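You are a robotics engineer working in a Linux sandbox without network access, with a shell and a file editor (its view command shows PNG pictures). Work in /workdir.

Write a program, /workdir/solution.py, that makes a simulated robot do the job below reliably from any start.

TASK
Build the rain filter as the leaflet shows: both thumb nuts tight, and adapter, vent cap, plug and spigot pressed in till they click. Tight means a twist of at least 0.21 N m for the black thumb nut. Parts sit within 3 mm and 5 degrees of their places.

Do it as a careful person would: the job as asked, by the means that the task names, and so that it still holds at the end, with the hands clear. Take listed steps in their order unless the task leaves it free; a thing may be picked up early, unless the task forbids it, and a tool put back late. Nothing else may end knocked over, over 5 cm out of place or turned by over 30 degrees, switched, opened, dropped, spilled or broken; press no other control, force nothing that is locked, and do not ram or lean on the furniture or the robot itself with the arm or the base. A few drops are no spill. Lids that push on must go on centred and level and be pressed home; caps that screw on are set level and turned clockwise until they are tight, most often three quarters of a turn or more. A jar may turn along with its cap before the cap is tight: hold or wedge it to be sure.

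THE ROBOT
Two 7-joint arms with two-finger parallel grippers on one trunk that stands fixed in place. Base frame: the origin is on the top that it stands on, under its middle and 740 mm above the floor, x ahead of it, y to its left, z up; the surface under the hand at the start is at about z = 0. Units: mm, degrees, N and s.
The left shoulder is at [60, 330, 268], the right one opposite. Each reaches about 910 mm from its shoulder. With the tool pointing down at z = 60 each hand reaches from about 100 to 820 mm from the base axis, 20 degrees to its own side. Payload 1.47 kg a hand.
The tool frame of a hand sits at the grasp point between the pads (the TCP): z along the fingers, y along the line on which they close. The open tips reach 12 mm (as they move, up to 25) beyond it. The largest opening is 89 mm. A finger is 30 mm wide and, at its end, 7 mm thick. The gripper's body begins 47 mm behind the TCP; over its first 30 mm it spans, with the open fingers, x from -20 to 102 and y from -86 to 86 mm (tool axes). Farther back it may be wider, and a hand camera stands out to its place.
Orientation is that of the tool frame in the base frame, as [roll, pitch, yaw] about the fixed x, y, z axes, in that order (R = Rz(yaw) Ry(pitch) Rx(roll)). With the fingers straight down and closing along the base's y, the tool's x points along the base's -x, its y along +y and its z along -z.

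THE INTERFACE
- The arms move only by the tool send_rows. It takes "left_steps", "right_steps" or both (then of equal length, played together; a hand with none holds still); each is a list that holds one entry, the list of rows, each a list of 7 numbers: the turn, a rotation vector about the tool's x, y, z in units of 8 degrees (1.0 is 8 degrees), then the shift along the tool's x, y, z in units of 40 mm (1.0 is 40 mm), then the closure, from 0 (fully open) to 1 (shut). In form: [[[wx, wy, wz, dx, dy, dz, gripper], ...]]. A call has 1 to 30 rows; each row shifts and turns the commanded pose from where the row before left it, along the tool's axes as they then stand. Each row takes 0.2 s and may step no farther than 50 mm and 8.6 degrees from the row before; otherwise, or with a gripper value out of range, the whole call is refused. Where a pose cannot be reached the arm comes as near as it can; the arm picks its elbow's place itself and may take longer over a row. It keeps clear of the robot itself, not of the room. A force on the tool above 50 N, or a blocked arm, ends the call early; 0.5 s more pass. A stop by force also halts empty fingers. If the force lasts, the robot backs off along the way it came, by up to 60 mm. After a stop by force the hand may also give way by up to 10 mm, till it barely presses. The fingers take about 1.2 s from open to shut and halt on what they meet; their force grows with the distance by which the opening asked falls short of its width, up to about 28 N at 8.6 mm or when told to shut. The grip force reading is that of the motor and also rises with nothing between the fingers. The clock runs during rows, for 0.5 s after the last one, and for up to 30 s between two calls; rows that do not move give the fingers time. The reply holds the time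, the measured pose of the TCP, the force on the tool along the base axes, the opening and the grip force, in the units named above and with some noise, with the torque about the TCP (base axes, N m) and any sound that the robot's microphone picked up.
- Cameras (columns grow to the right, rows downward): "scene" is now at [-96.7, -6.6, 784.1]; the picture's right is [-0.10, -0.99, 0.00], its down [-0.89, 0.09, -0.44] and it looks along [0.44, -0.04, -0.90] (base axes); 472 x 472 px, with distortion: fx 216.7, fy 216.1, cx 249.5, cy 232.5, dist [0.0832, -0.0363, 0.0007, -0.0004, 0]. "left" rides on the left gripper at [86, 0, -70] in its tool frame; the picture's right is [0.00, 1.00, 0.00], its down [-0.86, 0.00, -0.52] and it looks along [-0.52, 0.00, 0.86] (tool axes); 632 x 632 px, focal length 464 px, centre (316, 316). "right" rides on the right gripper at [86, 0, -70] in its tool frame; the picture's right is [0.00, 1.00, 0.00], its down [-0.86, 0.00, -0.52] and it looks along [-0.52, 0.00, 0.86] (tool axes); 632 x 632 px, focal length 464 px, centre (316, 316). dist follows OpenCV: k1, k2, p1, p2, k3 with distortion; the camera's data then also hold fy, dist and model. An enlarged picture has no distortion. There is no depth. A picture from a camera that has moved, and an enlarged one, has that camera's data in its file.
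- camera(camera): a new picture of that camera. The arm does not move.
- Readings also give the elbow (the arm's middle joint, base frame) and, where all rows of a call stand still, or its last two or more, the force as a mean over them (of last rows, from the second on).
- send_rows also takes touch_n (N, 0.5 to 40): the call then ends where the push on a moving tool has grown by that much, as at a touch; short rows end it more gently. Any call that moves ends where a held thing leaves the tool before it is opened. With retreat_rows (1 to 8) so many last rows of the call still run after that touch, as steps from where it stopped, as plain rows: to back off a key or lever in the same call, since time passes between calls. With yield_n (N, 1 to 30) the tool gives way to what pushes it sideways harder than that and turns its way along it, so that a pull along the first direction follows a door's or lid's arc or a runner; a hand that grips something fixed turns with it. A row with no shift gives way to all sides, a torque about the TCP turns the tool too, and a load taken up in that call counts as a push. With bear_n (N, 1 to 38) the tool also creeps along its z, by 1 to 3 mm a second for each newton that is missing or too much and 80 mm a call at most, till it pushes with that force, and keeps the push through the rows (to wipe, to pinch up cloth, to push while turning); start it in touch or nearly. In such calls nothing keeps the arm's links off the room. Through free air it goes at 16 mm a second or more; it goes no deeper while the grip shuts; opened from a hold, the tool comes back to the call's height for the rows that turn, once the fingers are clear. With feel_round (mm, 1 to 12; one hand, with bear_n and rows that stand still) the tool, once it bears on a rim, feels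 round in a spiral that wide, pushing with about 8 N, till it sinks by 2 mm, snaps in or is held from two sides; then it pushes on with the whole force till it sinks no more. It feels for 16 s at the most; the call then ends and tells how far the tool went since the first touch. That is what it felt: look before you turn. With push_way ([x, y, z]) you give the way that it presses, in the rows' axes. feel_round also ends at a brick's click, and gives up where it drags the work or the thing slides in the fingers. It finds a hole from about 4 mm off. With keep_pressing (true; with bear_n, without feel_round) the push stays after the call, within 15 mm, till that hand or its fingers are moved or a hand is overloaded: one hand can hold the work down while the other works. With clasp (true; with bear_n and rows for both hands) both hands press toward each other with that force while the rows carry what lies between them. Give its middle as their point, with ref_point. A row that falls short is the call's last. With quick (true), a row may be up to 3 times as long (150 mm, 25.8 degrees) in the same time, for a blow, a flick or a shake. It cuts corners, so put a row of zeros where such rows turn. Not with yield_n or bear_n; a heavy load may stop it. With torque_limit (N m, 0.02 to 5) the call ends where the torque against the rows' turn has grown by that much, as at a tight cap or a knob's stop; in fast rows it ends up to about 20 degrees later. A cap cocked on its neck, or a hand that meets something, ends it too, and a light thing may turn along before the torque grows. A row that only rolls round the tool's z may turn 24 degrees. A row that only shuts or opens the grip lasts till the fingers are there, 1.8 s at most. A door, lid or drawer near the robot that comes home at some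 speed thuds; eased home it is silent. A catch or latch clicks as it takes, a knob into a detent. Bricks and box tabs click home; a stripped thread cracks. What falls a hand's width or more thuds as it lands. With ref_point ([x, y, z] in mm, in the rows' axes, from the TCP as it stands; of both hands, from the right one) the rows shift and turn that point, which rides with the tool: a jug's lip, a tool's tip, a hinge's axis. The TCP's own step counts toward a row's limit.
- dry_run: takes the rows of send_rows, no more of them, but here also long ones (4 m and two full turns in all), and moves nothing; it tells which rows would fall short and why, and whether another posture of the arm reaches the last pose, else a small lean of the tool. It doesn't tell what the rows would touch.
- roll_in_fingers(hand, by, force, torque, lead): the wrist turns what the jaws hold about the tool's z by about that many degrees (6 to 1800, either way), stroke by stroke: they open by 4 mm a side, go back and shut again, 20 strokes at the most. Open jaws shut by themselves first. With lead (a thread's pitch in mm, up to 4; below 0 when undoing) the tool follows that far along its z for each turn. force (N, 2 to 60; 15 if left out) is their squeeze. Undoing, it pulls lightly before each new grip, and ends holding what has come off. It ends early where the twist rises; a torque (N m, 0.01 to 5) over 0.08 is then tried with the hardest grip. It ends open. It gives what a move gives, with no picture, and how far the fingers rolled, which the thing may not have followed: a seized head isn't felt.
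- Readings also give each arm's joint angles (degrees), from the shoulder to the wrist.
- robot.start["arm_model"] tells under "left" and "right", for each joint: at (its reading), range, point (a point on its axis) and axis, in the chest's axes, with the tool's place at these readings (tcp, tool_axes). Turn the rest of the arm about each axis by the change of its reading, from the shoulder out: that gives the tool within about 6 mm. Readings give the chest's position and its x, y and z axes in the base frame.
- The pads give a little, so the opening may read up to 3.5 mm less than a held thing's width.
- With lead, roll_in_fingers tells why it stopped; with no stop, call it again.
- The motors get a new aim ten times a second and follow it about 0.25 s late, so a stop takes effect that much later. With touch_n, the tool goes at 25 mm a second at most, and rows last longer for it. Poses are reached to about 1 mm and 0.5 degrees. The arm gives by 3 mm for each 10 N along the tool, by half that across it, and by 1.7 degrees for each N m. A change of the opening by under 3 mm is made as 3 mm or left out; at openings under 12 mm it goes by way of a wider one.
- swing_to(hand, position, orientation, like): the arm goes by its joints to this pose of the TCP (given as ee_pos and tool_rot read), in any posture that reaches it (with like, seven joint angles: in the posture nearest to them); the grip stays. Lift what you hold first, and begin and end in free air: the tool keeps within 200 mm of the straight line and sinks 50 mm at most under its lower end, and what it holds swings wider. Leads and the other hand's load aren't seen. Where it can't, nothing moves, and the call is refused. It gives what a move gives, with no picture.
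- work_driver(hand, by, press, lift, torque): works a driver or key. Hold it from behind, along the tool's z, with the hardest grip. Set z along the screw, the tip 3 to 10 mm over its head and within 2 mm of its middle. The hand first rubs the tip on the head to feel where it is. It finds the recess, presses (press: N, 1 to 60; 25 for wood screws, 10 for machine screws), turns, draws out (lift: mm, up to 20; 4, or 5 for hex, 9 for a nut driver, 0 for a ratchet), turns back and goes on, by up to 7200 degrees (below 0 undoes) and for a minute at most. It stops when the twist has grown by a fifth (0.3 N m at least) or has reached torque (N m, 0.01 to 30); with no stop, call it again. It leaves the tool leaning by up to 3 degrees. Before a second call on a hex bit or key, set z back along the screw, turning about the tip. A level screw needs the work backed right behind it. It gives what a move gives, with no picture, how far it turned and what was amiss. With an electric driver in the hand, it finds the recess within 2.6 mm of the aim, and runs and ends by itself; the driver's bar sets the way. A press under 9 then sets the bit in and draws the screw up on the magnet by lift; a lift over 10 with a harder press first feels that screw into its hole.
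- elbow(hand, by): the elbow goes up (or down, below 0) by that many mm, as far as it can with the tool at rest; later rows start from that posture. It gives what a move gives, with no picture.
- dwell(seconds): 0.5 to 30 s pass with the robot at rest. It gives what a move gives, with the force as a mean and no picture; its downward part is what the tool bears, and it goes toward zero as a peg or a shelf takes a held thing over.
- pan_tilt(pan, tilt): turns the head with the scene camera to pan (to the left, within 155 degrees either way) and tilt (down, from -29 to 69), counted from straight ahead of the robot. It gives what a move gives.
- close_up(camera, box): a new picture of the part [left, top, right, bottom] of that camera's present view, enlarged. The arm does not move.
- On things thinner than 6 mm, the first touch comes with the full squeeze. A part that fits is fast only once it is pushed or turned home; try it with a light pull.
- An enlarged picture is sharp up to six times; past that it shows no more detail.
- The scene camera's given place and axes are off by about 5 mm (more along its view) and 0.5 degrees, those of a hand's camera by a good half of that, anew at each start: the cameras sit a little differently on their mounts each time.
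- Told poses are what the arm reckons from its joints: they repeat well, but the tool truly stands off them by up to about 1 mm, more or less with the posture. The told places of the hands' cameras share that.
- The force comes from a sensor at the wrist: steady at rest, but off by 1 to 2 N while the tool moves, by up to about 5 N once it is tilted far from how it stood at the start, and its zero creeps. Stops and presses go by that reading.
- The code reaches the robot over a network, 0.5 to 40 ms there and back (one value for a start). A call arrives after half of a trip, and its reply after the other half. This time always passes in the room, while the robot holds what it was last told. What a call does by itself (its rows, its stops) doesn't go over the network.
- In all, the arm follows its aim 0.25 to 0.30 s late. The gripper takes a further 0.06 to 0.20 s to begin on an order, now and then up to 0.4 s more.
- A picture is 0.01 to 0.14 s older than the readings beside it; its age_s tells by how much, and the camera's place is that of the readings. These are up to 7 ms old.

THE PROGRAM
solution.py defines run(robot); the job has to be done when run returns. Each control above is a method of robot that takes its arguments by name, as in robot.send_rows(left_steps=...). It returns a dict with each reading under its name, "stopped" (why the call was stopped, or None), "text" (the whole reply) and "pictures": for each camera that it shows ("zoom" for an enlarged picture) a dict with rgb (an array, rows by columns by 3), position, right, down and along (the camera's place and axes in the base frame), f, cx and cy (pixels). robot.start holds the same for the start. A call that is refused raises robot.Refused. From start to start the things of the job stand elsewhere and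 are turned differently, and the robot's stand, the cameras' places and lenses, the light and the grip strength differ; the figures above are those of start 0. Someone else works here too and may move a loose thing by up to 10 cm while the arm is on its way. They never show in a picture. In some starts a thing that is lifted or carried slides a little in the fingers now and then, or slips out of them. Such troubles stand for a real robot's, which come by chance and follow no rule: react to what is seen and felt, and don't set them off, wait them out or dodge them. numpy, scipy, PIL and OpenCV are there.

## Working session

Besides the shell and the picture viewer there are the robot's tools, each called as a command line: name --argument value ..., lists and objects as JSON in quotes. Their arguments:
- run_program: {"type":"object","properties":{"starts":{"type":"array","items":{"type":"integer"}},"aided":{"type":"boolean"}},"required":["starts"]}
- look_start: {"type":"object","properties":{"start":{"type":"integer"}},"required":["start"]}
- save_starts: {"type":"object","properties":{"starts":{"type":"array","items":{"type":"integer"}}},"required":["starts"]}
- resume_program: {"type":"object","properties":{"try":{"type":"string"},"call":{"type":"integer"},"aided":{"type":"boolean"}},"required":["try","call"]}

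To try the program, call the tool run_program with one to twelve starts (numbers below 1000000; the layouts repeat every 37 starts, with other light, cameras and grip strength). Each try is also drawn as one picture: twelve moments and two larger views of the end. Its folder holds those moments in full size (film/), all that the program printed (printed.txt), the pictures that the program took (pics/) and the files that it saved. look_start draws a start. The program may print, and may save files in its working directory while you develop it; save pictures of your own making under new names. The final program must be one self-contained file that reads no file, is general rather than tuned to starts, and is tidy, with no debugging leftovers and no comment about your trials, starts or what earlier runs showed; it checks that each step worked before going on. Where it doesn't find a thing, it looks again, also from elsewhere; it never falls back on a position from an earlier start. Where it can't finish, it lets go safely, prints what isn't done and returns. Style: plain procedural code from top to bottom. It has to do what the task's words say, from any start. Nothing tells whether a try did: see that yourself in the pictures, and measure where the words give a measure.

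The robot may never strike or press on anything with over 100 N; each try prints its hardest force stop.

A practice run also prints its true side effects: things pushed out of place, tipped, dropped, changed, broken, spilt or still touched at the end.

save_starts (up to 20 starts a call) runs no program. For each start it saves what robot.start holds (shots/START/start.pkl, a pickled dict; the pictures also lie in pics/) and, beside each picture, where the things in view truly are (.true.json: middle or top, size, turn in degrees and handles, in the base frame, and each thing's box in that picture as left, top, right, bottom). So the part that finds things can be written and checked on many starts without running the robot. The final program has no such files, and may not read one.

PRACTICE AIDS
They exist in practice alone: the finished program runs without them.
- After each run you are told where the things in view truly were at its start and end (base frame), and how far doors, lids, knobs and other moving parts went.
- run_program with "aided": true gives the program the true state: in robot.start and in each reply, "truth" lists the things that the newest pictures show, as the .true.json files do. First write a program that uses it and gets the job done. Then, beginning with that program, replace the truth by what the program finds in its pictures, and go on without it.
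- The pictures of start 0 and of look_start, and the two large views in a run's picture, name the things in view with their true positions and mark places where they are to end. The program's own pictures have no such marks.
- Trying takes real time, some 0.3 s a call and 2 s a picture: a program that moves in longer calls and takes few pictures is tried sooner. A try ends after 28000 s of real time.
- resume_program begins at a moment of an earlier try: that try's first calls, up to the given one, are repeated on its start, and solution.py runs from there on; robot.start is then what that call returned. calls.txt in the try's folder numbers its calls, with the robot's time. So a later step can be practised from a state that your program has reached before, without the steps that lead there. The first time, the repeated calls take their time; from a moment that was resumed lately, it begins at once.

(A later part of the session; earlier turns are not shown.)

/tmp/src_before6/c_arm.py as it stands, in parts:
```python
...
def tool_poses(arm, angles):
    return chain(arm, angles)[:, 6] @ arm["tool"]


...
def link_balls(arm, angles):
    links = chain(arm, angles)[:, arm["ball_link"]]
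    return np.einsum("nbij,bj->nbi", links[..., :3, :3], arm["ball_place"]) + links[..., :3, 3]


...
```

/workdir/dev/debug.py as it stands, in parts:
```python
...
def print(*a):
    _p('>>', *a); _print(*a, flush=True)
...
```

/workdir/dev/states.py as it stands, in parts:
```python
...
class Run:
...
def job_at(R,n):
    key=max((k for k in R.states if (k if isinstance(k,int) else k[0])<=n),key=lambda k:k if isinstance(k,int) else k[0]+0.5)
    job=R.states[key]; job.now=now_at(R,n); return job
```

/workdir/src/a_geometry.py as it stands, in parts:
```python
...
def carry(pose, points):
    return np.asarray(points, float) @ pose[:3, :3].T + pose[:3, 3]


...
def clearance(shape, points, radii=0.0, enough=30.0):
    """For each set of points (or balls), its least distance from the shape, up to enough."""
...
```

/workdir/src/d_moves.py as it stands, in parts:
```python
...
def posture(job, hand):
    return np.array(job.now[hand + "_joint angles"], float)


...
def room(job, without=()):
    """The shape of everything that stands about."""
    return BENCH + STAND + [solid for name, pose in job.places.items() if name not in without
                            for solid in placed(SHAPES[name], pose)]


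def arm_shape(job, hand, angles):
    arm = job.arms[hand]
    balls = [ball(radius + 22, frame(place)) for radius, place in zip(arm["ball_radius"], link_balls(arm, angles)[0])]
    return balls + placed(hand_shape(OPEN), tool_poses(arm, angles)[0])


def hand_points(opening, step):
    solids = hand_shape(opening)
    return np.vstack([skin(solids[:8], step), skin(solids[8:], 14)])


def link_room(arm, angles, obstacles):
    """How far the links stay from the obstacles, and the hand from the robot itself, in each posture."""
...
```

run_program --starts '[50,51,52,54,55,59,60,61,65,66,67,68]' --aided true

```text
start 50: the program ran to its end; ended at 1116 s after 694 calls; force stops 0; side effects: none; picture: runs/028_start50/film.png
truly, at the start (base frame, mm): weir plate middle [365.0, 300.0, 44.0], turned -90.0 degrees; coarse screen middle [365.0, 258.0, 44.0], turned -90.0 degrees; fine screen middle [365.0, 342.0, 44.0], turned -90.0 degrees; leaf basket middle [484.0, 326.0, 36.0], turned -83.0 degrees; float ball middle [490.0, -23.0, 18.0], turned -43.0 degrees; filter lid middle [390.0, 40.0, 64.0], turned -90.0 degrees; black thumb nut middle [361.0, -245.0, 16.0], turned 167.0 degrees; black thumb nut middle [162.0, -55.0, 8.0], turned -132.0 degrees; downspout adapter middle [102.0, 188.0, 22.0], turned 174.0 degrees; vent cap middle [185.0, -279.0, 10.0], turned -127.0 degrees; drain plug middle [308.0, -211.0, 21.0], turned -102.0 degrees; hose spigot middle [288.0, -263.0, 22.0], turned -97.0 degrees; filter leaflet middle [630.0, 15.0, 133.0], turned -89.0 degrees; folded crew t-shirt middle [358.0, 588.0, 29.0], turned -89.0 degrees
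truly, at the end (base frame, mm): leaf basket middle [259.0, 112.0, 56.0], turned -143.0 degrees; filter lid middle [260.0, 40.0, 109.0], turned -90.0 degrees; black thumb nut middle [260.0, 178.0, 108.0], turned 167.0 degrees; black thumb nut middle [260.0, -98.0, 108.0], turned -81.0 degrees; downspout adapter middle [261.0, 112.0, 124.0], turned -90.0 degrees; vent cap middle [260.0, -42.0, 110.0], turned -1.0 degrees; drain plug middle [194.0, 112.0, 42.0], turned -90.0 degrees; hose spigot middle [185.0, -42.0, 60.0], turned -90.0 degrees
fine screen: it has slid in the fingers
vent cap: the left arm was stopped: stopped (left hand): the held thing left the tool; the commanded pose is now the measured one
vent cap: it has slid in the fingers
vent cap: this grip does not suit its place
vent cap: it lies otherwise than it seemed to
vent cap: it lies otherwise than it seemed to
vent cap: it has slid in the fingers
the rain filter is built

start 51: the program ran to its end; ended at 911 s after 614 calls; force stops 0; side effects: none; picture: runs/028_start51/film.png
truly, at the start (base frame, mm): weir plate middle [365.0, 200.0, 44.0], turned -90.0 degrees; coarse screen middle [365.0, 158.0, 44.0], turned -90.0 degrees; fine screen middle [365.0, 242.0, 44.0], turned -90.0 degrees; leaf basket middle [97.0, -7.0, 36.0], turned -75.0 degrees; float ball middle [459.0, -246.0, 18.0], turned 167.0 degrees; filter lid middle [390.0, -60.0, 64.0], turned -90.0 degrees; black thumb nut middle [164.0, -198.0, 8.0], turned 4.0 degrees; black thumb nut middle [496.0, -338.0, 8.0], turned -81.0 degrees; downspout adapter middle [480.0, 3.0, 22.0], turned -108.0 degrees; vent cap middle [214.0, -215.0, 10.0], turned 102.0 degrees; drain plug middle [350.0, -319.0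, 21.0], turned -59.0 degrees; hose spigot middle [262.0, -330.0, 21.0], turned -85.0 degrees; filter leaflet middle [644.0, -60.0, 133.0], turned -90.0 degrees
truly, at the end (base frame, mm): leaf basket middle [260.0, 13.0, 56.0], turned -14.0 degrees; filter lid middle [260.0, -61.0, 109.0], turned -90.0 degrees; black thumb nut middle [260.0, 78.0, 108.0], turned 91.0 degrees; black thumb nut middle [260.0, -198.0, 108.0], turned -75.0 degrees; downspout adapter middle [260.0, 11.0, 124.0], turned -90.0 degrees; vent cap middle [260.0, -143.0, 110.0], turned 103.0 degrees; drain plug middle [194.0, 12.0, 42.0], turned -90.0 degrees; hose spigot middle [185.0, -142.0, 60.0], turned -90.0 degrees
vent cap: the hand fell short
vent cap: the hand was stopped: stopped in row 3 (left hand): the arm was blocked; the commanded pose is now the measured one
vent cap: the hand fell short
the rain filter is built

start 52: the program ran to its end; ended at 856 s after 574 calls; force stops 0; side effects: none; picture: runs/028_start52/film.png
truly, at the start (base frame, mm): weir plate middle [365.0, 300.0, 44.0], turned -90.0 degrees; coarse screen middle [365.0, 258.0, 44.0], turned -90.0 degrees; fine screen middle [365.0, 342.0, 44.0], turned -90.0 degrees; leaf basket middle [85.0, 144.0, 36.0], turned 6.0 degrees; float ball middle [145.0, -140.0, 18.0], turned -67.0 degrees; filter lid middle [390.0, 40.0, 64.0], turned -90.0 degrees; black thumb nut middle [348.0, -244.0, 16.0], turned 65.0 degrees; black thumb nut middle [49.0, -145.0, 8.0], turned -67.0 degrees; downspout adapter middle [217.0, 350.0, 22.0], turned -67.0 degrees; vent cap middle [354.0, -108.0, 10.0], turned -175.0 degrees; drain plug middle [243.0, -192.0, 25.0], turned -90.0 degrees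; hose spigot middle [263.0, -235.0, 21.0], turned -85.0 degrees; filter leaflet middle [611.0, 46.0, 133.0], turned -94.0 degrees; cracked roller middle [245.0, -450.0, 20.0], turned -90.0 degrees
truly, at the end (base frame, mm): leaf basket middle [260.0, 113.0, 56.0], turned 6.0 degrees; filter lid middle [261.0, 39.0, 109.0], turned -90.0 degrees; black thumb nut middle [260.0, 178.0, 108.0], turned 66.0 degrees; black thumb nut middle [260.0, -98.0, 108.0], turned -29.0 degrees; downspout adapter middle [261.0, 111.0, 124.0], turned -90.0 degrees; vent cap middle [261.0, -43.0, 110.0], turned -174.0 degrees; drain plug middle [194.0, 112.0, 42.0], turned -90.0 degrees; hose spigot middle [185.0, -42.0, 60.0], turned -90.0 degrees
the rain filter is built

start 54: the program ran to its end; ended at 955 s after 617 calls; force stops 0; side effects: none; picture: runs/028_start54/film.png
truly, at the start (base frame, mm): weir plate middle [365.0, 200.0, 44.0], turned -90.0 degrees; coarse screen middle [365.0, 158.0, 44.0], turned -90.0 degrees; fine screen middle [365.0, 242.0, 44.0], turned -90.0 degrees; leaf basket middle [265.0, 238.0, 36.0], turned 164.0 degrees; float ball middle [172.0, -204.0, 18.0], turned -48.0 degrees; filter lid middle [390.0, -60.0, 64.0], turned -90.0 degrees; black thumb nut middle [487.0, -267.0, 8.0], turned -76.0 degrees; black thumb nut middle [360.0, -331.0, 16.0], turned 55.0 degrees; downspout adapter middle [162.0, 250.0, 22.0], turned -63.0 degrees; vent cap middle [376.0, -472.0, 10.0], turned 26.0 degrees; drain plug middle [243.0, -292.0, 25.0], turned -90.0 degrees; hose spigot middle [253.0, -331.0, 21.0], turned -94.0 degrees; filter leaflet middle [603.0, 30.0, 133.0], turned -84.0 degrees; cracked roller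 middle [245.0, -550.0, 20.0], turned -90.0 degrees
truly, at the end (base frame, mm): leaf basket middle [260.0, 12.0, 56.0], turned 165.0 degrees; filter lid middle [260.0, -60.0, 109.0], turned -90.0 degrees; black thumb nut middle [260.0, 78.0, 108.0], turned -47.0 degrees; black thumb nut middle [260.0, -198.0, 108.0], turned 15.0 degrees; downspout adapter middle [260.0, 12.0, 124.0], turned 91.0 degrees; vent cap middle [260.0, -142.0, 110.0], turned 101.0 degrees; drain plug middle [194.0, 12.0, 42.0], turned -90.0 degrees; hose spigot middle [185.0, -142.0, 60.0], turned -90.0 degrees
the rain filter is built

start 55: the program ran to its end; ended at 4186 s after 1588 calls; force stops 0; side effects: none; picture: runs/028_start55/film.png
truly, at the start (base frame, mm): weir plate middle [365.0, 200.0, 44.0], turned -90.0 degrees; coarse screen middle [365.0, 158.0, 44.0], turned -90.0 degrees; fine screen middle [365.0, 242.0, 44.0], turned -90.0 degrees; leaf basket middle [155.0, -23.0, 36.0], turned -73.0 degrees; float ball middle [209.0, -238.0, 18.0], turned 7.0 degrees; filter lid middle [390.0, -60.0, 64.0], turned -90.0 degrees; black thumb nut middle [464.0, -288.0, 8.0], turned 160.0 degrees; black thumb nut middle [349.0, -265.0, 16.0], turned -29.0 degrees; downspout adapter middle [15.0, 142.0, 22.0], turned -148.0 degrees; drain plug middle [263.0, -311.0, 21.0], turned -75.0 degrees; hose spigot middle [233.0, -364.0, 25.0], turned -90.0 degrees; filter leaflet middle [577.0, -12.0, 133.0], turned -89.0 degrees; brass thumb nut middle [250.0, -685.0, 113.0], turned -90.0 degrees; roller leaflet middle [584.0, -770.0, 133.0], turned -90.0 degrees
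truly, at the end (base frame, mm): leaf basket middle [260.0, 12.0, 56.0], turned -56.0 degrees; filter lid middle [260.0, -61.0, 109.0], turned -90.0 degrees; black thumb nut middle [260.0, -198.0, 108.0], turned 153.0 degrees; black thumb nut middle [260.0, 78.0, 108.0], turned -32.0 degrees; downspout adapter middle [267.0, 145.0, 26.0], turned 36.0 degrees; vent cap middle [259.0, -449.0, 10.0], turned -157.0 degrees; drain plug middle [263.0, -311.0, 21.0], turned -75.0 degrees; hose spigot middle [233.0, -364.0, 25.0], turned -90.0 degrees
weir plate: it has slid in the fingers
fine screen: it has slid in the fingers
adapter: the right arm was stopped: stopped (right hand): the held thing left the tool; the commanded pose is now the measured one
adapter: no hand can take it
adapter: it is nowhere to be seen
adapter: no hand can take it
adapter: it is nowhere to be seen
adapter: no hand can take it
adapter: it is nowhere to be seen
adapter: it is nowhere to be seen
adapter: no hand can take it
adapter: no hand can take it
adapter: no hand can take it
adapter: it is nowhere to be seen
adapter: no hand can take it
adapter: it is nowhere to be seen
giving up: the adapter could not be fitted
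not done: adapter, vent cap, plug, spigot

start 59: the program ran to its end; ended at 877 s after 605 calls; force stops 0; side effects: none; picture: runs/028_start59/film.png
truly, at the start (base frame, mm): weir plate middle [365.0, 300.0, 44.0], turned -90.0 degrees; coarse screen middle [365.0, 258.0, 44.0], turned -90.0 degrees; fine screen middle [365.0, 342.0, 44.0], turned -90.0 degrees; leaf basket middle [99.0, 147.0, 36.0], turned 101.0 degrees; float ball middle [244.0, -339.0, 18.0], turned -122.0 degrees; filter lid middle [390.0, 40.0, 64.0], turned -90.0 degrees; black thumb nut middle [148.0, -11.0, 8.0], turned -21.0 degrees; black thumb nut middle [74.0, -141.0, 8.0], turned -6.0 degrees; downspout adapter middle [477.0, 248.0, 22.0], turned -114.0 degrees; vent cap middle [161.0, -128.0, 10.0], turned 154.0 degrees; drain plug middle [245.0, -216.0, 21.0], turned -95.0 degrees; hose spigot middle [340.0, -171.0, 21.0], turned 59.0 degrees; filter leaflet middle [644.0, 40.0, 133.0], turned -90.0 degrees; folded crew t-shirt middle [358.0, 588.0, 29.0], turned -89.0 degrees; folded crew t-shirt middle [365.0, 591.0, 9.0], turned -91.0 degrees
truly, at the end (base frame, mm): leaf basket middle [260.0, 113.0, 56.0], turned 85.0 degrees; filter lid middle [260.0, 40.0, 109.0], turned -90.0 degrees; black thumb nut middle [260.0, -98.0, 108.0], turned 46.0 degrees; black thumb nut middle [260.0, 178.0, 108.0], turned -10.0 degrees; downspout adapter middle [260.0, 112.0, 124.0], turned -90.0 degrees; vent cap middle [261.0, -42.0, 110.0], turned 169.0 degrees; drain plug middle [194.0, 112.0, 42.0], turned -90.0 degrees; hose spigot middle [185.0, -42.0, 60.0], turned 90.0 degrees
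the rain filter is built

start 60: the program ran to its end; ended at 949 s after 594 calls; force stops 0; side effects: none; picture: runs/028_start60/film.png
truly, at the start (base frame, mm): weir plate middle [365.0, 200.0, 44.0], turned -90.0 degrees; coarse screen middle [365.0, 158.0, 44.0], turned -90.0 degrees; fine screen middle [365.0, 242.0, 44.0], turned -90.0 degrees; leaf basket middle [158.0, 91.0, 36.0], turned -167.0 degrees; float ball middle [147.0, -181.0, 18.0], turned -39.0 degrees; filter lid middle [390.0, -60.0, 64.0], turned -90.0 degrees; black thumb nut middle [561.0, -355.0, 8.0], turned -106.0 degrees; black thumb nut middle [469.0, -226.0, 8.0], turned -102.0 degrees; downspout adapter middle [210.0, 267.0, 22.0], turned 83.0 degrees; vent cap middle [484.0, -154.0, 10.0], turned -180.0 degrees; drain plug middle [345.0, -313.0, 21.0], turned -118.0 degrees; hose spigot middle [277.0, -311.0, 21.0], turned -69.0 degrees; filter leaflet middle [622.0, -5.0, 133.0], turned -92.0 degrees; cracked roller middle [245.0, -550.0, 20.0], turned -90.0 degrees
truly, at the end (base frame, mm): leaf basket middle [259.0, 12.0, 56.0], turned 177.0 degrees; filter lid middle [260.0, -61.0, 109.0], turned -90.0 degrees; black thumb nut middle [260.0, -198.0, 108.0], turned -99.0 degrees; black thumb nut middle [260.0, 78.0, 108.0], turned -104.0 degrees; downspout adapter middle [260.0, 11.0, 124.0], turned 90.0 degrees; vent cap middle [260.0, -143.0, 110.0], turned -180.0 degrees; drain plug middle [194.0, 12.0, 42.0], turned -90.0 degrees; hose spigot middle [185.0, -142.0, 60.0], turned -90.0 degrees
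fine screen: it has slid in the fingers
the rain filter is built

start 61: the program ran to its end; ended at 842 s after 570 calls; force stops 0; side effects: none; picture: runs/028_start61/film.png
truly, at the start (base frame, mm): weir plate middle [365.0, 100.0, 44.0], turned -90.0 degrees; coarse screen middle [365.0, 58.0, 44.0], turned -90.0 degrees; fine screen middle [365.0, 142.0, 44.0], turned -90.0 degrees; leaf basket middle [152.0, -154.0, 36.0], turned 84.0 degrees; float ball middle [466.0, -237.0, 18.0], turned -71.0 degrees; filter lid middle [390.0, -160.0, 64.0], turned -90.0 degrees; black thumb nut middle [83.0, -142.0, 8.0], turned 55.0 degrees; black thumb nut middle [403.0, -538.0, 8.0], turned -114.0 degrees; downspout adapter middle [149.0, 71.0, 22.0], turned -88.0 degrees; vent cap middle [405.0, -372.0, 18.0], turned -99.0 degrees; drain plug middle [279.0, -416.0, 21.0], turned -68.0 degrees; hose spigot middle [351.0, -426.0, 21.0], turned -118.0 degrees; filter leaflet middle [634.0, -275.0, 133.0], turned -88.0 degrees
truly, at the end (base frame, mm): leaf basket middle [261.0, -88.0, 56.0], turned 113.0 degrees; filter lid middle [260.0, -161.0, 109.0], turned -90.0 degrees; black thumb nut middle [260.0, -298.0, 108.0], turned -12.0 degrees; black thumb nut middle [260.0, -22.0, 108.0], turned -40.0 degrees; downspout adapter middle [260.0, -89.0, 124.0], turned -90.0 degrees; vent cap middle [260.0, -243.0, 110.0], turned -99.0 degrees; drain plug middle [194.0, -88.0, 42.0], turned -90.0 degrees; hose spigot middle [185.0, -242.0, 60.0], turned -90.0 degrees
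ball: it has slid in the fingers
spigot: no free way for the right arm
the rain filter is built

start 65: the program ran to its end; ended at 955 s after 643 calls; force stops 0; side effects: none; picture: runs/028_start65/film.png
truly, at the start (base frame, mm): weir plate middle [365.0, 200.0, 44.0], turned -90.0 degrees; coarse screen middle [365.0, 158.0, 44.0], turned -90.0 degrees; fine screen middle [365.0, 242.0, 44.0], turned -90.0 degrees; leaf basket middle [137.0, 30.0, 36.0], turned 63.0 degrees; float ball middle [225.0, -457.0, 18.0], turned 132.0 degrees; filter lid middle [390.0, -60.0, 64.0], turned -90.0 degrees; black thumb nut middle [480.0, -51.0, 8.0], turned 81.0 degrees; black thumb nut middle [163.0, -234.0, 8.0], turned 28.0 degrees; downspout adapter middle [181.0, 184.0, 22.0], turned 88.0 degrees; vent cap middle [482.0, -413.0, 10.0], turned 108.0 degrees; drain plug middle [248.0, -318.0, 21.0], turned -81.0 degrees; hose spigot middle [313.0, -317.0, 21.0], turned -106.0 degrees; filter leaflet middle [640.0, -17.0, 133.0], turned -92.0 degrees; folded crew t-shirt middle [358.0, 488.0, 29.0], turned -89.0 degrees; cracked roller middle [245.0, -550.0, 20.0], turned -90.0 degrees
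truly, at the end (base frame, mm): leaf basket middle [260.0, 13.0, 56.0], turned 47.0 degrees; filter lid middle [259.0, -61.0, 109.0], turned -90.0 degrees; black thumb nut middle [260.0, -198.0, 108.0], turned -5.0 degrees; black thumb nut middle [260.0, 78.0, 108.0], turned -51.0 degrees; downspout adapter middle [259.0, 11.0, 124.0], turned 90.0 degrees; vent cap middle [259.0, -143.0, 110.0], turned 170.0 degrees; drain plug middle [194.0, 12.0, 42.0], turned -90.0 degrees; hose spigot middle [185.0, -142.0, 60.0], turned -90.0 degrees
weir plate: it has slid in the fingers
fine screen: the hand was stopped: stopped in row 5 (right hand): the held thing left the tool; the commanded pose is now the measured one
the rain filter is built

start 66: the program ran to its end; ended at 883 s after 583 calls; force stops 0; side effects: none; picture: runs/028_start66/film.png
truly, at the start (base frame, mm): weir plate middle [365.0, 300.0, 44.0], turned -90.0 degrees; coarse screen middle [365.0, 258.0, 44.0], turned -90.0 degrees; fine screen middle [365.0, 342.0, 44.0], turned -90.0 degrees; leaf basket middle [18.0, 198.0, 36.0], turned 102.0 degrees; float ball middle [290.0, -331.0, 18.0], turned -33.0 degrees; filter lid middle [390.0, 40.0, 64.0], turned -90.0 degrees; black thumb nut middle [112.0, 6.0, 8.0], turned 77.0 degrees; black thumb nut middle [360.0, -127.0, 8.0], turned -64.0 degrees; downspout adapter middle [247.0, 300.0, 22.0], turned -89.0 degrees; vent cap middle [19.0, -164.0, 10.0], turned 82.0 degrees; drain plug middle [283.0, -208.0, 21.0], turned -105.0 degrees; hose spigot middle [261.0, -264.0, 24.0], turned -90.0 degrees; filter leaflet middle [610.0, -82.0, 133.0], turned -85.0 degrees
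truly, at the end (base frame, mm): leaf basket middle [261.0, 112.0, 56.0], turned 43.0 degrees; filter lid middle [260.0, 39.0, 109.0], turned -90.0 degrees; black thumb nut middle [260.0, -98.0, 108.0], turned -129.0 degrees; black thumb nut middle [260.0, 178.0, 108.0], turned -64.0 degrees; downspout adapter middle [260.0, 111.0, 124.0], turned -90.0 degrees; vent cap middle [260.0, -43.0, 110.0], turned 142.0 degrees; drain plug middle [194.0, 112.0, 42.0], turned -90.0 degrees; hose spigot middle [185.0, -42.0, 60.0], turned -90.0 degrees
the rain filter is built

start 67: the program ran to its end; ended at 1058 s after 684 calls; force stops 0; side effects: none; picture: runs/028_start67/film.png
truly, at the start (base frame, mm): weir plate middle [365.0, 200.0, 44.0], turned -90.0 degrees; coarse screen middle [365.0, 158.0, 44.0], turned -90.0 degrees; fine screen middle [365.0, 242.0, 44.0], turned -90.0 degrees; leaf basket middle [229.0, 135.0, 36.0], turned -117.0 degrees; float ball middle [141.0, -210.0, 18.0], turned -149.0 degrees; filter lid middle [390.0, -60.0, 64.0], turned -90.0 degrees; black thumb nut middle [441.0, -216.0, 8.0], turned -96.0 degrees; black thumb nut middle [347.0, -197.0, 8.0], turned -132.0 degrees; downspout adapter middle [93.0, 113.0, 22.0], turned -138.0 degrees; vent cap middle [565.0, -232.0, 10.0], turned 16.0 degrees; drain plug middle [256.0, -314.0, 21.0], turned -84.0 degrees; hose spigot middle [233.0, -364.0, 25.0], turned -90.0 degrees; filter leaflet middle [570.0, 45.0, 133.0], turned -93.0 degrees; folded crew t-shirt middle [359.0, 488.0, 29.0], turned -89.0 degrees; folded crew t-shirt middle [366.0, 491.0, 9.0], turned -91.0 degrees
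truly, at the end (base frame, mm): leaf basket middle [260.0, 13.0, 56.0], turned -133.0 degrees; float ball middle [261.0, -143.0, 38.0], turned -149.0 degrees; filter lid middle [260.0, -60.0, 109.0], turned -90.0 degrees; black thumb nut middle [260.0, 78.0, 108.0], turned -59.0 degrees; black thumb nut middle [260.0, -198.0, 108.0], turned 172.0 degrees; downspout adapter middle [260.0, 12.0, 124.0], turned 91.0 degrees; vent cap middle [260.0, -142.0, 110.0], turned 90.0 degrees; drain plug middle [194.0, 12.0, 42.0], turned -90.0 degrees; hose spigot middle [185.0, -142.0, 60.0], turned -90.0 degrees
first nut: it is not where it was
the rain filter is built

start 68: the program ran to its end; ended at 830 s after 574 calls; force stops 0; side effects: none; picture: runs/028_start68/film.png
truly, at the start (base frame, mm): weir plate middle [365.0, 300.0, 44.0], turned -90.0 degrees; coarse screen middle [365.0, 258.0, 44.0], turned -90.0 degrees; fine screen middle [365.0, 342.0, 44.0], turned -90.0 degrees; leaf basket middle [471.0, 287.0, 36.0], turned -88.0 degrees; float ball middle [150.0, -84.0, 18.0], turned -102.0 degrees; filter lid middle [390.0, 40.0, 64.0], turned -90.0 degrees; black thumb nut middle [139.0, -149.0, 8.0], turned 94.0 degrees; black thumb nut middle [416.0, -308.0, 9.0], turned 43.0 degrees; downspout adapter middle [218.0, 266.0, 22.0], turned -68.0 degrees; vent cap middle [481.0, -63.0, 10.0], turned -148.0 degrees; drain plug middle [286.0, -216.0, 21.0], turned -92.0 degrees; hose spigot middle [233.0, -264.0, 25.0], turned -90.0 degrees; filter leaflet middle [630.0, 25.0, 133.0], turned -93.0 degrees; folded crew t-shirt middle [359.0, 588.0, 29.0], turned -89.0 degrees; folded crew t-shirt middle [366.0, 591.0, 9.0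], turned -91.0 degrees
truly, at the end (base frame, mm): leaf basket middle [260.0, 111.0, 56.0], turned -148.0 degrees; filter lid middle [260.0, 39.0, 109.0], turned -90.0 degrees; black thumb nut middle [260.0, -98.0, 108.0], turned 82.0 degrees; black thumb nut middle [260.0, 178.0, 108.0], turned 119.0 degrees; downspout adapter middle [259.0, 111.0, 124.0], turned -90.0 degrees; vent cap middle [260.0, -43.0, 110.0], turned -163.0 degrees; drain plug middle [194.0, 112.0, 42.0], turned -90.0 degrees; hose spigot middle [185.0, -42.0, 60.0], turned -90.0 degrees
first nut: it has slid in the fingers
the rain filter is built
```

```bash
cd /workdir && ls runs | tail -14 | tr '\n' ' '; grep -n "MOUNT vent cap" -A50 runs/028_start51/debug.txt | head -70; grep -n "MOUNT adapter" -A40 runs/028_start55/debug.txt; grep -n "no free way" -B8 -A8 runs/028_start61/debug.txt
```

```text
027_start57 027_start63 028_start50 028_start51 028_start52 028_start54 028_start55 028_start59 028_start60 028_start61 028_start65 028_start66 028_start67 028_start68 152:[482 735s] == MOUNT vent cap
153-[482 735s]   plan vent cap left lean 50 span 24 open 37 cost 17.0 staged False 6.0s
154-[489 752s]   find vent cap n=1 0.99 0.2s at [ 212.9 -215.     9.5] err [-1.1 -0.  -0.5] tilt 0/0
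155-[491 753s]   find vent cap n=2 1.00 0.5s at [ 213.  -215.1    9.4] err [-1.  -0.1 -0.6] tilt 0/0
156-[493 757s]   feel short -0.1 F [-0.5  0.6  0.6] 
157-[496 760s]   took w=24.1 at [ 213.  -215.6   79.4] err [-1.   0.4  0.4] tilt 0/0
158-[505 772s]   !! put: the hand fell short
159-[505 772s] >> vent cap: the hand fell short
160-[507 773s]   !! put: the hand was stopped: stopped in row 3 (left hand): the arm was blocked; the commanded pose is now the measured one
161-[507 773s] >> vent cap: the hand was stopped: stopped in row 3 (left hand): the arm was blocked; the commanded pose is now the measured one
162-[512 778s]   !! put: the hand fell short
163-[512 778s] >> vent cap: the hand fell short
164-[515 782s]   hold [0.6 0.1 0. ] at [ 259.  -142.8  146.6] err [-1.   0.2 -0.4] tilt 0/1
165-[515 782s]   housing 0.48 [259.2 -60.3  -0. ] -0.04
166-[518 784s]   hold [0.6 0.  0. ] at [ 259.3 -141.4  127.8] err [-0.7  0.6 -0.2] tilt 0/1
167-[518 784s]   housing 0.46 [259.2 -60.4  -0. ] -0.05
168-[524 792s]   feel short 4.4 F [-0.6  0.5  1.5] 
169-[528 796s]   PUSH clicked True F [-1.   5.9 20.5] 
170-[534 803s] == MOUNT plug
171-[534 803s]   plan plug left lean 90 span 26 open 48 cost 6.2 staged False 4.4s
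172-[539 816s]   find plug n=1 0.90 0.1s at [ 350.1 -319.    20.9] err [ 0.1  0.  -0.1] tilt 90/90
173-[543 819s]   find plug n=2 0.86 0.2s at [ 349.9 -319.    20.8] err [-0.1  0.  -0.2] tilt 90/90
174-[544 822s]   feel short 0.4 F [-0.7  0.3  1.5] 
175-[547 824s]   took w=25.6 at [ 350.2 -318.5   91. ] err [ 1.2  0.5 -0. ] tilt 90/90
176-[551 832s]   hold [0.6 0.  0. ] at [174.9  11.9  41.3] err [ 0.9 -0.1 -0.7] tilt 90/90
177-[551 832s]   housing 0.60 [259.3 -60.3  -0. ] -0.05
178-[553 834s]   hold [0.6 0.  0. ] at [174.8  11.7  41.7] err [ 0.8  0.7 -0.3] tilt 90/90
179-[553 834s]   housing 0.58 [259.4 -60.3  -0. ] -0.05
180-[559 841s]   feel short 1.4 F [ 2.6  0.4 -1.2] snap
181-[559 841s]   PUSH clicked True F [ 3.2 -0.2 -1.9] stopped in row 7 (left hand): the force on the tool changed by as much as was asked; the commanded pose now lies on the row's line, as far along as the tool got
182-[562 845s] == MOUNT spigot
183-[562 845s]   plan spigot left lean -90 span 14.0 open 21 cost 4.9 staged False 1.0s
184-[569 855s]   find spigot n=1 0.81 0.1s at [ 261.2 -330.2   20.9] err [-0.8 -0.2 -0.1] tilt 90/90
185-[572 857s]   find spigot n=2 0.81 0.3s at [ 261.1 -330.2   20.9] err [-0.9 -0.2 -0.1] tilt 90/90
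186-[577 864s]   feel short -0.3 F [-0.6  0.6  1. ] 
187-[580 866s]   took w=14.4 at [ 261.  -329.7   90.3] err [-1.   0.3  0.3] tilt 90/90
188-[589 878s]   hold [0.6 0.1 0.1] at [ 165.  -142.2   60.4] err [-1.  -0.2  0.4] tilt 90/90
189-[589 878s]   housing 0.57 [259.4 -60.5  -0. ] -0.07
190-[592 880s]   hold [0.6 0.  0.1] at [ 165.7 -143.2   60.2] err [-1.3  0.8  0.2] tilt 90/91
191-[592 880s]   housing 0.67 [259.4 -60.7  -0. ] -0.08
192-[594 884s]   feel short 3.4 F [-1.9  0.7  0.9] 
193-[601 892s]   PUSH clicked True F [-24.4   2.1   1.9] 
194-[614 911s] >> the rain filter is built
195-[614 911s] END
140:[438 700s] == MOUNT adapter
141-[438 700s]   plan adapter right lean 0 span 57.8 open 80 cost 4.4 staged False 0.4s
142-[453 727s]   find adapter n=1 0.64 0.2s at [ 15.  141.9  21.4] err [-0.  -0.1 -0.6] tilt 0/0
143-[458 732s]   find adapter n=2 0.61 0.4s at [ 14.9 142.   21.4] err [-0.1  0.  -0.6] tilt 0/0
144-[463 738s]   feel short 0.5 F [ 0.3 -0.1  0.8] 
145-[466 742s]   took w=58.0 at [ 14.1 141.2  90.5] err [ 0.1  0.2 -0.5] tilt 0/0
146-[467 744s]   !! put: the right arm was stopped: stopped (right hand): the held thing left the tool; the commanded pose is now the measured one
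147-[467 744s] >> adapter: the right arm was stopped: stopped (right hand): the held thing left the tool; the commanded pose is now the measured one
148-[468 745s]   search adapter
149-[477 758s]   find adapter n=2 0.00 47.0s NONE
150-[483 796s]   find adapter n=3 0.00 61.3s NONE
151-[486 829s]   find adapter n=4 0.00 56.1s NONE
152-[513 888s]   find adapter n=13 0.00 90.4s NONE
153-[541 951s]   find adapter n=13 0.26 81.5s at [265.8 143.3  24.8] err [-1.2 -1.7 -1.2] tilt 178/172
154-[541 951s]   !! plan_fetch: no hand can take it
155-[541 951s] >> adapter: no hand can take it
156-[541 951s]   search adapter
157-[547 988s]   find adapter n=2 0.00 24.2s NONE
158-[551 1016s]   find adapter n=3 0.00 42.5s NONE
159-[554 1050s]   find adapter n=4 0.00 43.2s NONE
160-[581 1108s]   find adapter n=13 0.00 62.9s NONE
161-[609 1169s]   find adapter n=13 0.00 83.1s NONE
162-[640 1234s]   find adapter n=13 0.00 89.8s NONE
163-[640 1234s]   !! search: it is nowhere to be seen
164-[640 1234s] >> adapter: it is nowhere to be seen
165-[640 1234s]   search adapter
166-[648 1275s]   find adapter n=2 0.00 47.7s NONE
167-[652 1308s]   find adapter n=3 0.00 68.7s NONE
168-[655 1342s]   find adapter n=4 0.00 50.4s NONE
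169-[682 1402s]   find adapter n=13 0.00 79.2s NONE
170-[710 1464s]   find adapter n=13 0.00 85.9s NONE
171-[741 1531s]   find adapter n=13 0.26 88.7s at [266.3 143.7  23. ] err [-0.7 -1.3 -3. ] tilt 177/172
172-[741 1531s]   !! plan_fetch: no hand can take it
173-[741 1531s] >> adapter: no hand can take it
174-[741 1531s]   search adapter
175-[749 1572s]   find adapter n=2 0.00 45.5s NONE
176-[753 1605s]   find adapter n=3 0.00 55.9s NONE
177-[756 1639s]   find adapter n=4 0.00 54.9s NONE
178-[783 1700s]   find adapter n=13 0.00 96.4s NONE
179-[811 1762s]   find adapter n=13 0.00 78.6s NONE
180-[842 1830s]   find adapter n=13 0.00 86.3s NONE
171-[522 775s]   feel short 1.8 F [-2.   0.3 -0.5] 
172-[524 778s]   PUSH clicked True F [-12.6   1.    0.5] 
173-[528 783s] == MOUNT spigot
174-[528 783s]   plan spigot right lean -90 span 14.0 open 36 cost 7.0 staged False 4.4s
175-[533 794s]   find spigot n=1 0.77 0.1s at [ 350.8 -425.6   20.9] err [-0.2  0.4 -0.1] tilt 90/90
176-[535 795s]   find spigot n=2 0.76 0.3s at [ 350.8 -426.2   20.9] err [-0.2 -0.2 -0.1] tilt 90/90
177-[540 801s]   feel short -0.2 F [0.  0.1 0.1] 
178-[543 804s]   took w=14.7 at [ 350.8 -426.1   90.8] err [-0.2 -0.1 -0.2] tilt 90/90
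179:[543 804s]   !! put: no free way for the right arm
180:[543 804s] >> spigot: no free way for the right arm
181-[548 814s]   hold [0.5 0.  0.2] at [ 165.4 -242.2   59.6] err [-0.6 -0.2 -0.4] tilt 90/89
182-[548 814s]   housing 0.60 [ 259.5 -160.7    0. ] -0.13
183-[550 815s]   hold [0.6 0.1 0.4] at [ 165.5 -242.8   60.2] err [-0.5  0.2  0.2] tilt 90/89
184-[550 815s]   housing 0.74 [ 259.6 -161.1    0. ] -0.16
185-[556 823s]   feel short 3.9 F [-1.6  1.2 -0.5] 
186-[560 827s]   PUSH clicked True F [-29.1   5.5   1.9] 
187-[570 842s] >> the rain filter is built
188-[570 842s] END
```

```bash
cd /workdir && python dev/calls.py 028_start51 496 520; python - <<'E'
exec(open('/workdir/dev/states.py').read())
R=Run('028_start51')
for n,name,a,r in R.log:
    if 495<n<516 and name!='camera': print(n,name,r.get('left_joint angles'),r.get('left_elbow'), (r.get('text') or '')[:0])
E
sed -n '/^49[7-9]\|^50[0-9]/p' runs/028_start51/calls.txt | cut -c1-250
```

```text
496 760 l 5r [ 0. -0. -0.] [ 53.7  -0.1 -44.9] g15  | [ 198.  -211.4  100.7] F [-0.7  0.4  0.4] T [0.0, -0.01, -0.01] w 24.1 24.4  
497 762 l swing_to  | [ 150.  -171.9  267.7] F [-0.1  0.4  0.4] T [-0.02, 0.02, -0.02] w 24.1 24.2  
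498 764 l swing_to  | [ 27.7 -89.  415.7] F [-0.8  0.5  0.4] T [-0.03, -0.1, 0.04] w 24.1 24.2  
499 766 l swing_to  | [  93.  -197.   275.9] F [-0.6  0.8  0.4] T [-0.03, -0.06, 0.06] w 24.1 24.2  
500 swing_to {'refused': 'it found no way there; nothing moved'}
501 767 l 4r [-2.3  5.  11.6] [ 26.6 -29.   26.2] g15  | [ 128.  -199.4  243.9] F [-0.5  0.5  0.6] T [0.02, -0.04, 0.06] w 24.1 24.5  
502 769 l 4r [ 0.6  6.1 11.9] [ 17.6 -44.7  18.3] g15  | [ 166.2 -188.9  215. ] F [-2.5 -0.2  2.5] T [0.23, -0.15, 0.16] w 24.1 24.3  
503 770 l 2r [ 0.5  0.3 -0.3] [ 0.8 -2.2  0.7] g15  | [ 166.2 -188.4  214.1] F [-4.   0.2  2. ] T [0.14, -0.26, 0.27] w 24.1 24.3  
504 771 l 2r [-0.   0.3  0.1] [ 1.5 -1.5  0.4] g15  | [ 174.5 -185.8  211.5] F [ 2.1  1.9 -0.2] T [-0.07, 0.1, -0.12] w 24.1 24.0  
505 772 l 2r [-0.4  0.   0.6] [-2.3  6.7 -0.9] g15  | [ 180.6 -184.   207.9] F [15.9  6.  -4.8] T [-0.54, 1.12, -1.0] w 24.1 24.4  
506 swing_to {'refused': 'it found no way there; nothing moved'}
507 773 l 3r [ 1.9  4.4 10. ] [ 19.  -33.8   4.4] g15  | [ 146.5 -197.3  227.1] F [-21.2  -6.2   8. ] T [1.08, -1.27, 1.42] w 24.1 25.2  stopped in row 3 (left hand): the arm was blocked; the commanded pose is now the measured one
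508 swing_to {'refused': 'it found no way there; nothing moved'}
509 775 l 2r [ 1.5 -4.1 -1.1] [-13.7   6.7   1.1] g15  | [ 138.5 -192.   211.9] F [-22.3  -0.9   1. ] T [0.09, -1.56, 1.31] w 24.1 24.2  
510 776 l 2r [-1.1  0.4 -0.4] [ 3.   7.4 -5.1] g15  | [ 129.9 -194.8  221.3] F [-23.4  -3.3   2.4] T [0.39, -1.59, 1.48] w 24.1 24.9  
511 777 l 2r [0.7 0.2 0.3] [ 0.7 -3.9  0.9] g15  | [ 143.1 -190.8  217.3] F [-16.1   0.6  -1.8] T [-0.27, -1.25, 1.04] w 24.1 24.0  
512 778 l 2r [-1.3 -0.4 -0. ] [-2.2 10.  -0.8] g15  | [ 125.5 -198.1  224.8] F [-24.9  -4.2   4. ] T [0.58, -1.71, 1.61] w 24.1 24.4  
513 780 l swing_to  | [ 139.4 -161.6  189. ] F [-0.5  0.4  0.5] T [0.0, -0.04, 0.02] w 24.1 24.3  
514 782 l swing_to  | [ 244.2 -138.8  168.1] F [-0.6  0.5  0.7] T [-0.01, 0.03, -0.03] w 24.1 24.6  
515 camera
516 783 l 2r [0.3 0.  0.1] [-14.   -0.8  12.1] g15  | [ 244.2 -137.6  148.9] F [-0.4  0.   0.6] T [0.04, 0.03, 0.02] w 24.1 24.2  
517 784 l 2r [-0.1 -0.1 -0.1] [ 0.4  0.2 -0.1] g15  | [ 244.4 -137.6  149.2] F [-0.5  0.1  0.7] T [0.03, 0.03, 0.01] w 24.1 24.0  
518 camera
519 785 l 2r [-0.1 -0.1 -0.1] [ 0.3  0.8 -0. ] g15  | [ 245.6 -138.7  150.2] F [-0.6  0.4  0.5] T [0.0, 0.0, -0.01] w 24.1 24.2  
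520 786 l 2r [-0.1  0.2 -0. ] [-0.8  0.3 -0.3] g15  | [ 243.6 -138.8  149.1] F [-0.6  0.3  0.3] T [0.0, -0.01, 0.0] w 24.1 24.9  
496 send_rows [91.3, 23.9, -1.7, 117.4, -71.7, 50.2, 128.8] [58.0, 162.9, 515.0] 
497 swing_to [87.5, 0.7, 4.4, 115.3, -36.0, 61.8, 126.9] [58.1, 274.0, 559.8] 
498 swing_to [92.3, -23.0, 2.2, 113.7, -0.4, 72.8, 125.6] [61.0, 396.0, 558.2] 
499 swing_to [83.2, -10.2, 2.7, 134.1, 14.0, 22.4, 55.9] [57.9, 330.0, 566.0] 
500 swing_to None None 
501 send_rows [84.1, -6.9, -0.4, 139.3, 15.8, 9.4, 40.0] [62.0, 313.0, 565.0] 
502 send_rows [88.2, -3.9, -6.4, 144.3, 20.9, -2.8, 20.8] [67.2, 297.9, 564.0] 
503 send_rows [84.8, -4.0, -3.7, 144.5, 16.3, -2.6, 25.4] [66.0, 299.1, 564.0] 
504 send_rows [86.2, -3.8, -5.7, 144.6, 18.9, -2.9, 22.7] [66.9, 296.9, 564.1] 
505 send_rows [83.9, -3.4, -4.4, 144.9, 16.0, -3.3, 25.5] [68.1, 296.0, 564.0] 
506 swing_to None None 
507 send_rows [86.5, -3.9, -4.9, 146.5, 4.5, -10.0, 23.4] [66.1, 298.1, 564.1] 
508 swing_to None None 
509 send_rows [74.3, -4.0, 6.7, 145.5, -3.1, -3.7, 31.7] [63.1, 298.0, 564.1] 
510 send_rows [83.6, -4.8, -0.1, 145.3, 6.4, -3.7, 24.4] [63.1, 302.1, 563.9] 
511 send_rows [71.4, -4.7, 8.7, 145.6, -5.1, -3.7, 33.6] [60.9, 301.0, 564.0] 
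512 send_rows [84.3, -4.8, -0.2, 144.9, 6.9, -3.8, 24.1] [63.0, 301.9, 564.2] 
513 swing_to [79.9, -4.3, 3.3, 137.2, -31.6, 26.1, 71.0] [62.1, 300.0, 563.9] 
514 swing_to [76.0, 4.6, 7.0, 132.3, -71.9, 48.1, 121.6] [71.9, 255.0, 555.9] 
497 762.5 s swing_to
498 763.9 s swing_to
499 766.0 s swing_to
500 767.4 s send_rows
501 768.7 s send_rows
502 769.7 s send_rows
503 770.6 s send_rows
504 771.6 s send_rows
505 773.4 s send_rows
506 774.6 s send_rows
507 775.5 s send_rows
508 776.8 s send_rows
509 777.7 s send_rows
```

View /workdir/runs/028_start55/film.png

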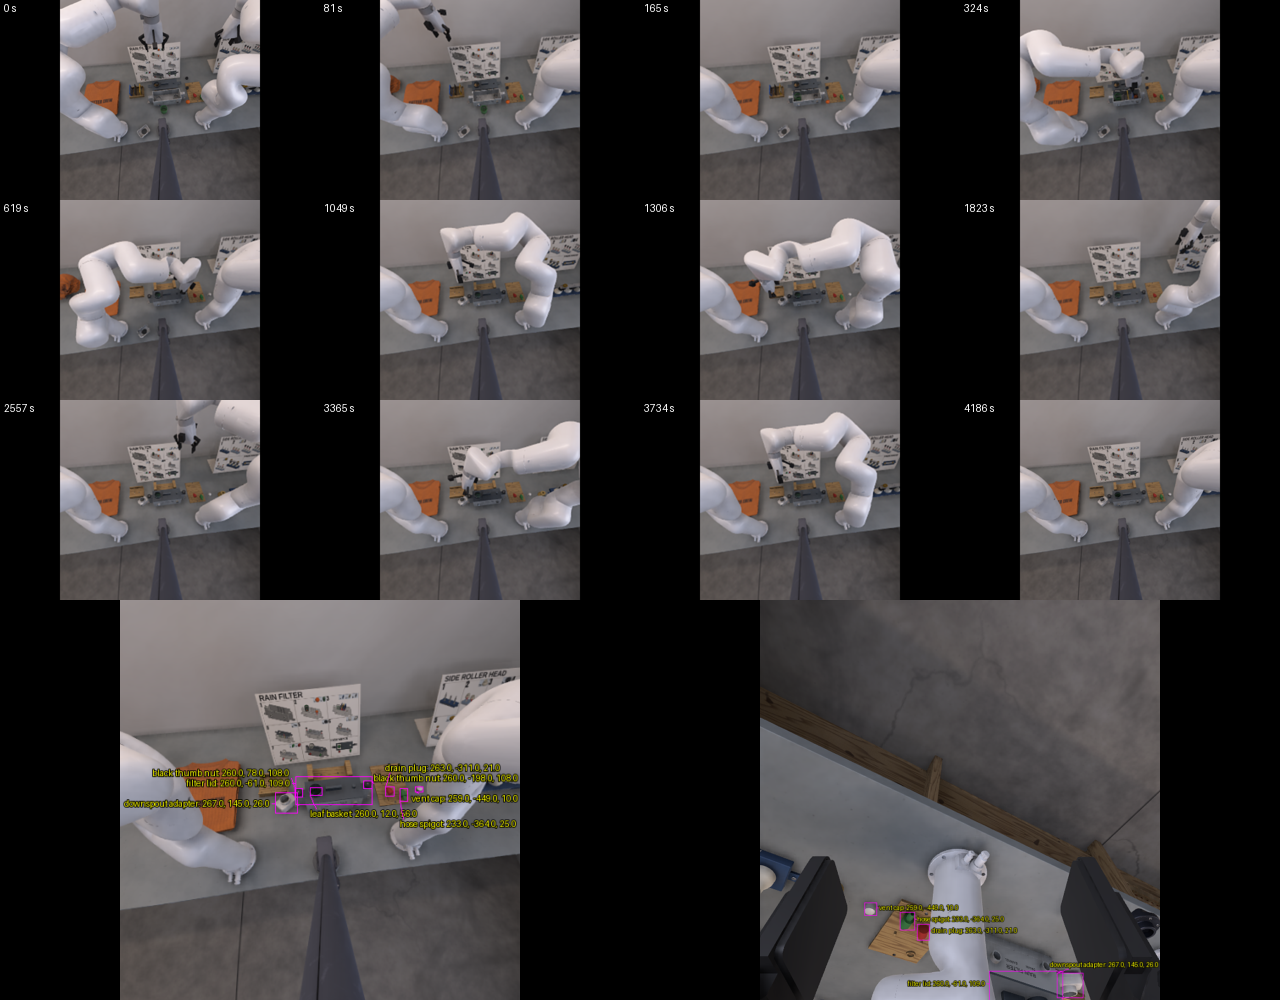

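```bash
cd /workdir && cat > dev/t54.py <<'E'
exec(open('/workdir/dev/states.py').read())
R=Run('028_start51'); job=job_at(R,497); arm=job.arms['left']
print(arm['range'].T)
ob=room(job)+arm_shape(job,'right',posture(job,'right'))
print(posture(job,'right'))
for n,name,a,r in R.log:
    if 497<=n<=514 and name=='swing_to' : print(n,'like',np.round(a['like'],1),np.round(a['position']), r.get('refused'))
    if 499<=n<=513 and 'left_ee_pos' in r:
        q=np.array(r['left_joint angles']); T=tool_poses(arm,q)[0]; F=np.array(r['left_force']); M=np.array(r['left_ft_torque'])
        lever=np.cross(F,M)/max(F@F,1)*1000
        balls=link_balls(arm,q[None])[0]; pts=carry(T,hand_points(24,6))
        d=np.linalg.norm(pts[:,None]-balls,axis=2)-arm['ball_radius']
        print(n,q,'z',T[:3,2].round(2),'x',T[:3,0].round(2),'F tool',T[:3,:3].T@F,'lever tool',T[:3,:3].T@lever,'room',link_room(arm,q[None],ob),clearance(ob,pts[None]),'own',[int(d[:,arm['ball_link']==k].min()) for k in range(5)])
E
OMP_NUM_THREADS=1 python dev/t54.py; grep -c "refused" runs/02[478]_*/log.pkl
```

```text
[[-175. -116. -175.   -3. -175.  -95. -175.]
 [ 175.  118.  175.  181.  175.  178.  175.]]
[-144.3  -20.2   -4.3  110.    -1.6   90.1    1.7]
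497 like [ 91.1   0.5   0.8 115.6 -35.8  61.5 126.8] [ 149. -172.  268.] None
498 like [ 90.8 -23.    3.3 113.7   0.   72.8 124.9] [ 28. -89. 416.] None
499 like [ 83.8 -10.1   2.  134.   14.3  22.4  55.4] [  93. -197.  276.] None
499 [ 83.2 -10.2   2.7 134.1  14.   22.4  55.9] z [-0.  -0.6 -0.8] x [ 0.9 -0.3  0.1] F tool [-0.7 -0.2 -0.8] lever tool [ 60.5  -6.7 -57. ] room [25.4] [30.] own [364, 358, 362, 215, 31]
500 like [ 76.8   2.8   0.7 154.3  28.6 -28.  -14.1] [ 252. -129.  168.] it found no way there; nothing moved
501 [ 84.1  -6.9  -0.4 139.3  15.8   9.4  40. ] z [ 0.  -0.6 -0.8] x [ 0.9 -0.4  0.3] F tool [-0.4  0.2 -0.8] lever tool [ 34.7 -50.1 -32.7] room [30.] [30.] own [346, 348, 358, 211, 30]
502 [ 88.2  -3.9  -6.4 144.3  20.9  -2.8  20.8] z [ 0.1 -0.7 -0.7] x [ 0.7 -0.4  0.5] F tool [-0.5  2.9 -2. ] lever tool [  2.7 -50.2 -73.5] room [30.] [30.] own [324, 336, 349, 206, 30]
503 [ 84.8  -4.   -3.7 144.5  16.3  -2.6  25.4] z [ 0.1 -0.7 -0.7] x [ 0.7 -0.4  0.5] F tool [-2.1  3.4 -2.1] lever tool [ 16.9 -38.  -79. ] room [30.] [30.] own [325, 335, 350, 206, 31]
504 [ 86.2  -3.8  -5.7 144.6  18.9  -2.9  22.7] z [ 0.1 -0.7 -0.7] x [ 0.8 -0.4  0.5] F tool [ 0.7 -2.6 -0.8] lever tool [-12.1  15.1 -56.5] room [30.] [30.] own [324, 335, 349, 206, 30]
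505 [ 83.9  -3.4  -4.4 144.9  16.   -3.3  25.5] z [ 0.1 -0.7 -0.8] x [ 0.8 -0.4  0.5] F tool [  7.  -16.1   1.8] lever tool [  7.4  -6.8 -89.3] room [30.] [30.] own [323, 334, 349, 205, 31]
506 like [ 56.2   3.2  -1.1 153.6 -33.3 -28.5  16.9] [ 256. -128.  168.] it found no way there; nothing moved
507 [ 86.5  -3.9  -4.9 146.5   4.5 -10.   23.4] z [ 0.1 -0.7 -0.7] x [ 0.6 -0.5  0.7] F tool [-3.3 23.  -3.4] lever tool [  4.7 -13.  -92. ] room [30.] [30.] own [319, 330, 345, 201, 30]
508 like [ 78.3  -6.9   0.6 141.7 -37.5  15.5  67.6] [ 152. -164.  202.] it found no way there; nothing moved
509 [ 74.3  -4.    6.7 145.5  -3.1  -3.7  31.7] z [ 0.1 -0.7 -0.7] x [ 0.6 -0.6  0.6] F tool [-11.6  18.9  -2.6] lever tool [  8.4  -7.1 -90.6] room [30.] [30.] own [322, 316, 349, 205, 31]
510 [ 83.6  -4.8  -0.1 145.3   6.4  -3.7  24.4] z [ 0.1 -0.7 -0.7] x [ 0.6 -0.6  0.6] F tool [-10.3  21.4  -1.5] lever tool [  3.8  -4.7 -92.7] room [30.] [30.] own [323, 329, 349, 205, 30]
511 [ 71.4  -4.7   8.7 145.6  -5.1  -3.7  33.6] z [ 0.1 -0.7 -0.7] x [ 0.6 -0.6  0.6] F tool [-10.7  12.2  -1. ] lever tool [   6.3   -3.  -101.2] room [30.] [30.] own [321, 313, 349, 205, 31]
512 [ 84.3  -4.8  -0.2 144.9   6.9  -3.8  24.1] z [ 0.1 -0.7 -0.7] x [ 0.6 -0.6  0.6] F tool [-9.6 23.6 -2. ] lever tool [  4.7  -6.  -94.3] room [30.] [30.] own [325, 331, 349, 205, 30]
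513 like [ 83.   -4.3   0.3 137.1 -31.8  26.3  71.1] [ 140. -162.  190.] None
513 [ 79.9  -4.3   3.3 137.2 -31.6  26.1  71. ] z [ 0.3 -0.4 -0.9] x [ 0.7 -0.5  0.5] F tool [-0.3  0.1 -0.7] lever tool [ 23.8 -23.1 -13.5] room [30.] [30.] own [342, 336, 359, 216, 31]
514 like [ 83.6   4.7  -0.8 132.2 -71.3  47.7 121.1] [ 245. -139.  168.] None
runs/024_start37/log.pkl:0
runs/024_start41/log.pkl:0
runs/024_start42/log.pkl:0
runs/024_start43/log.pkl:0
runs/024_start45/log.pkl:0
runs/024_start46/log.pkl:0
runs/024_start47/log.pkl:0
runs/024_start48/log.pkl:0
runs/024_start49/log.pkl:0
runs/024_start53/log.pkl:0
runs/024_start64/log.pkl:0
runs/024_start71/log.pkl:0
runs/027_start57/log.pkl:0
runs/027_start63/log.pkl:0
runs/028_start50/log.pkl:0
runs/028_start51/log.pkl:3
runs/028_start52/log.pkl:0
runs/028_start54/log.pkl:0
runs/028_start55/log.pkl:0
runs/028_start59/log.pkl:0
runs/028_start60/log.pkl:0
runs/028_start61/log.pkl:0
runs/028_start65/log.pkl:0
runs/028_start66/log.pkl:0
runs/028_start67/log.pkl:0
runs/028_start68/log.pkl:0
```

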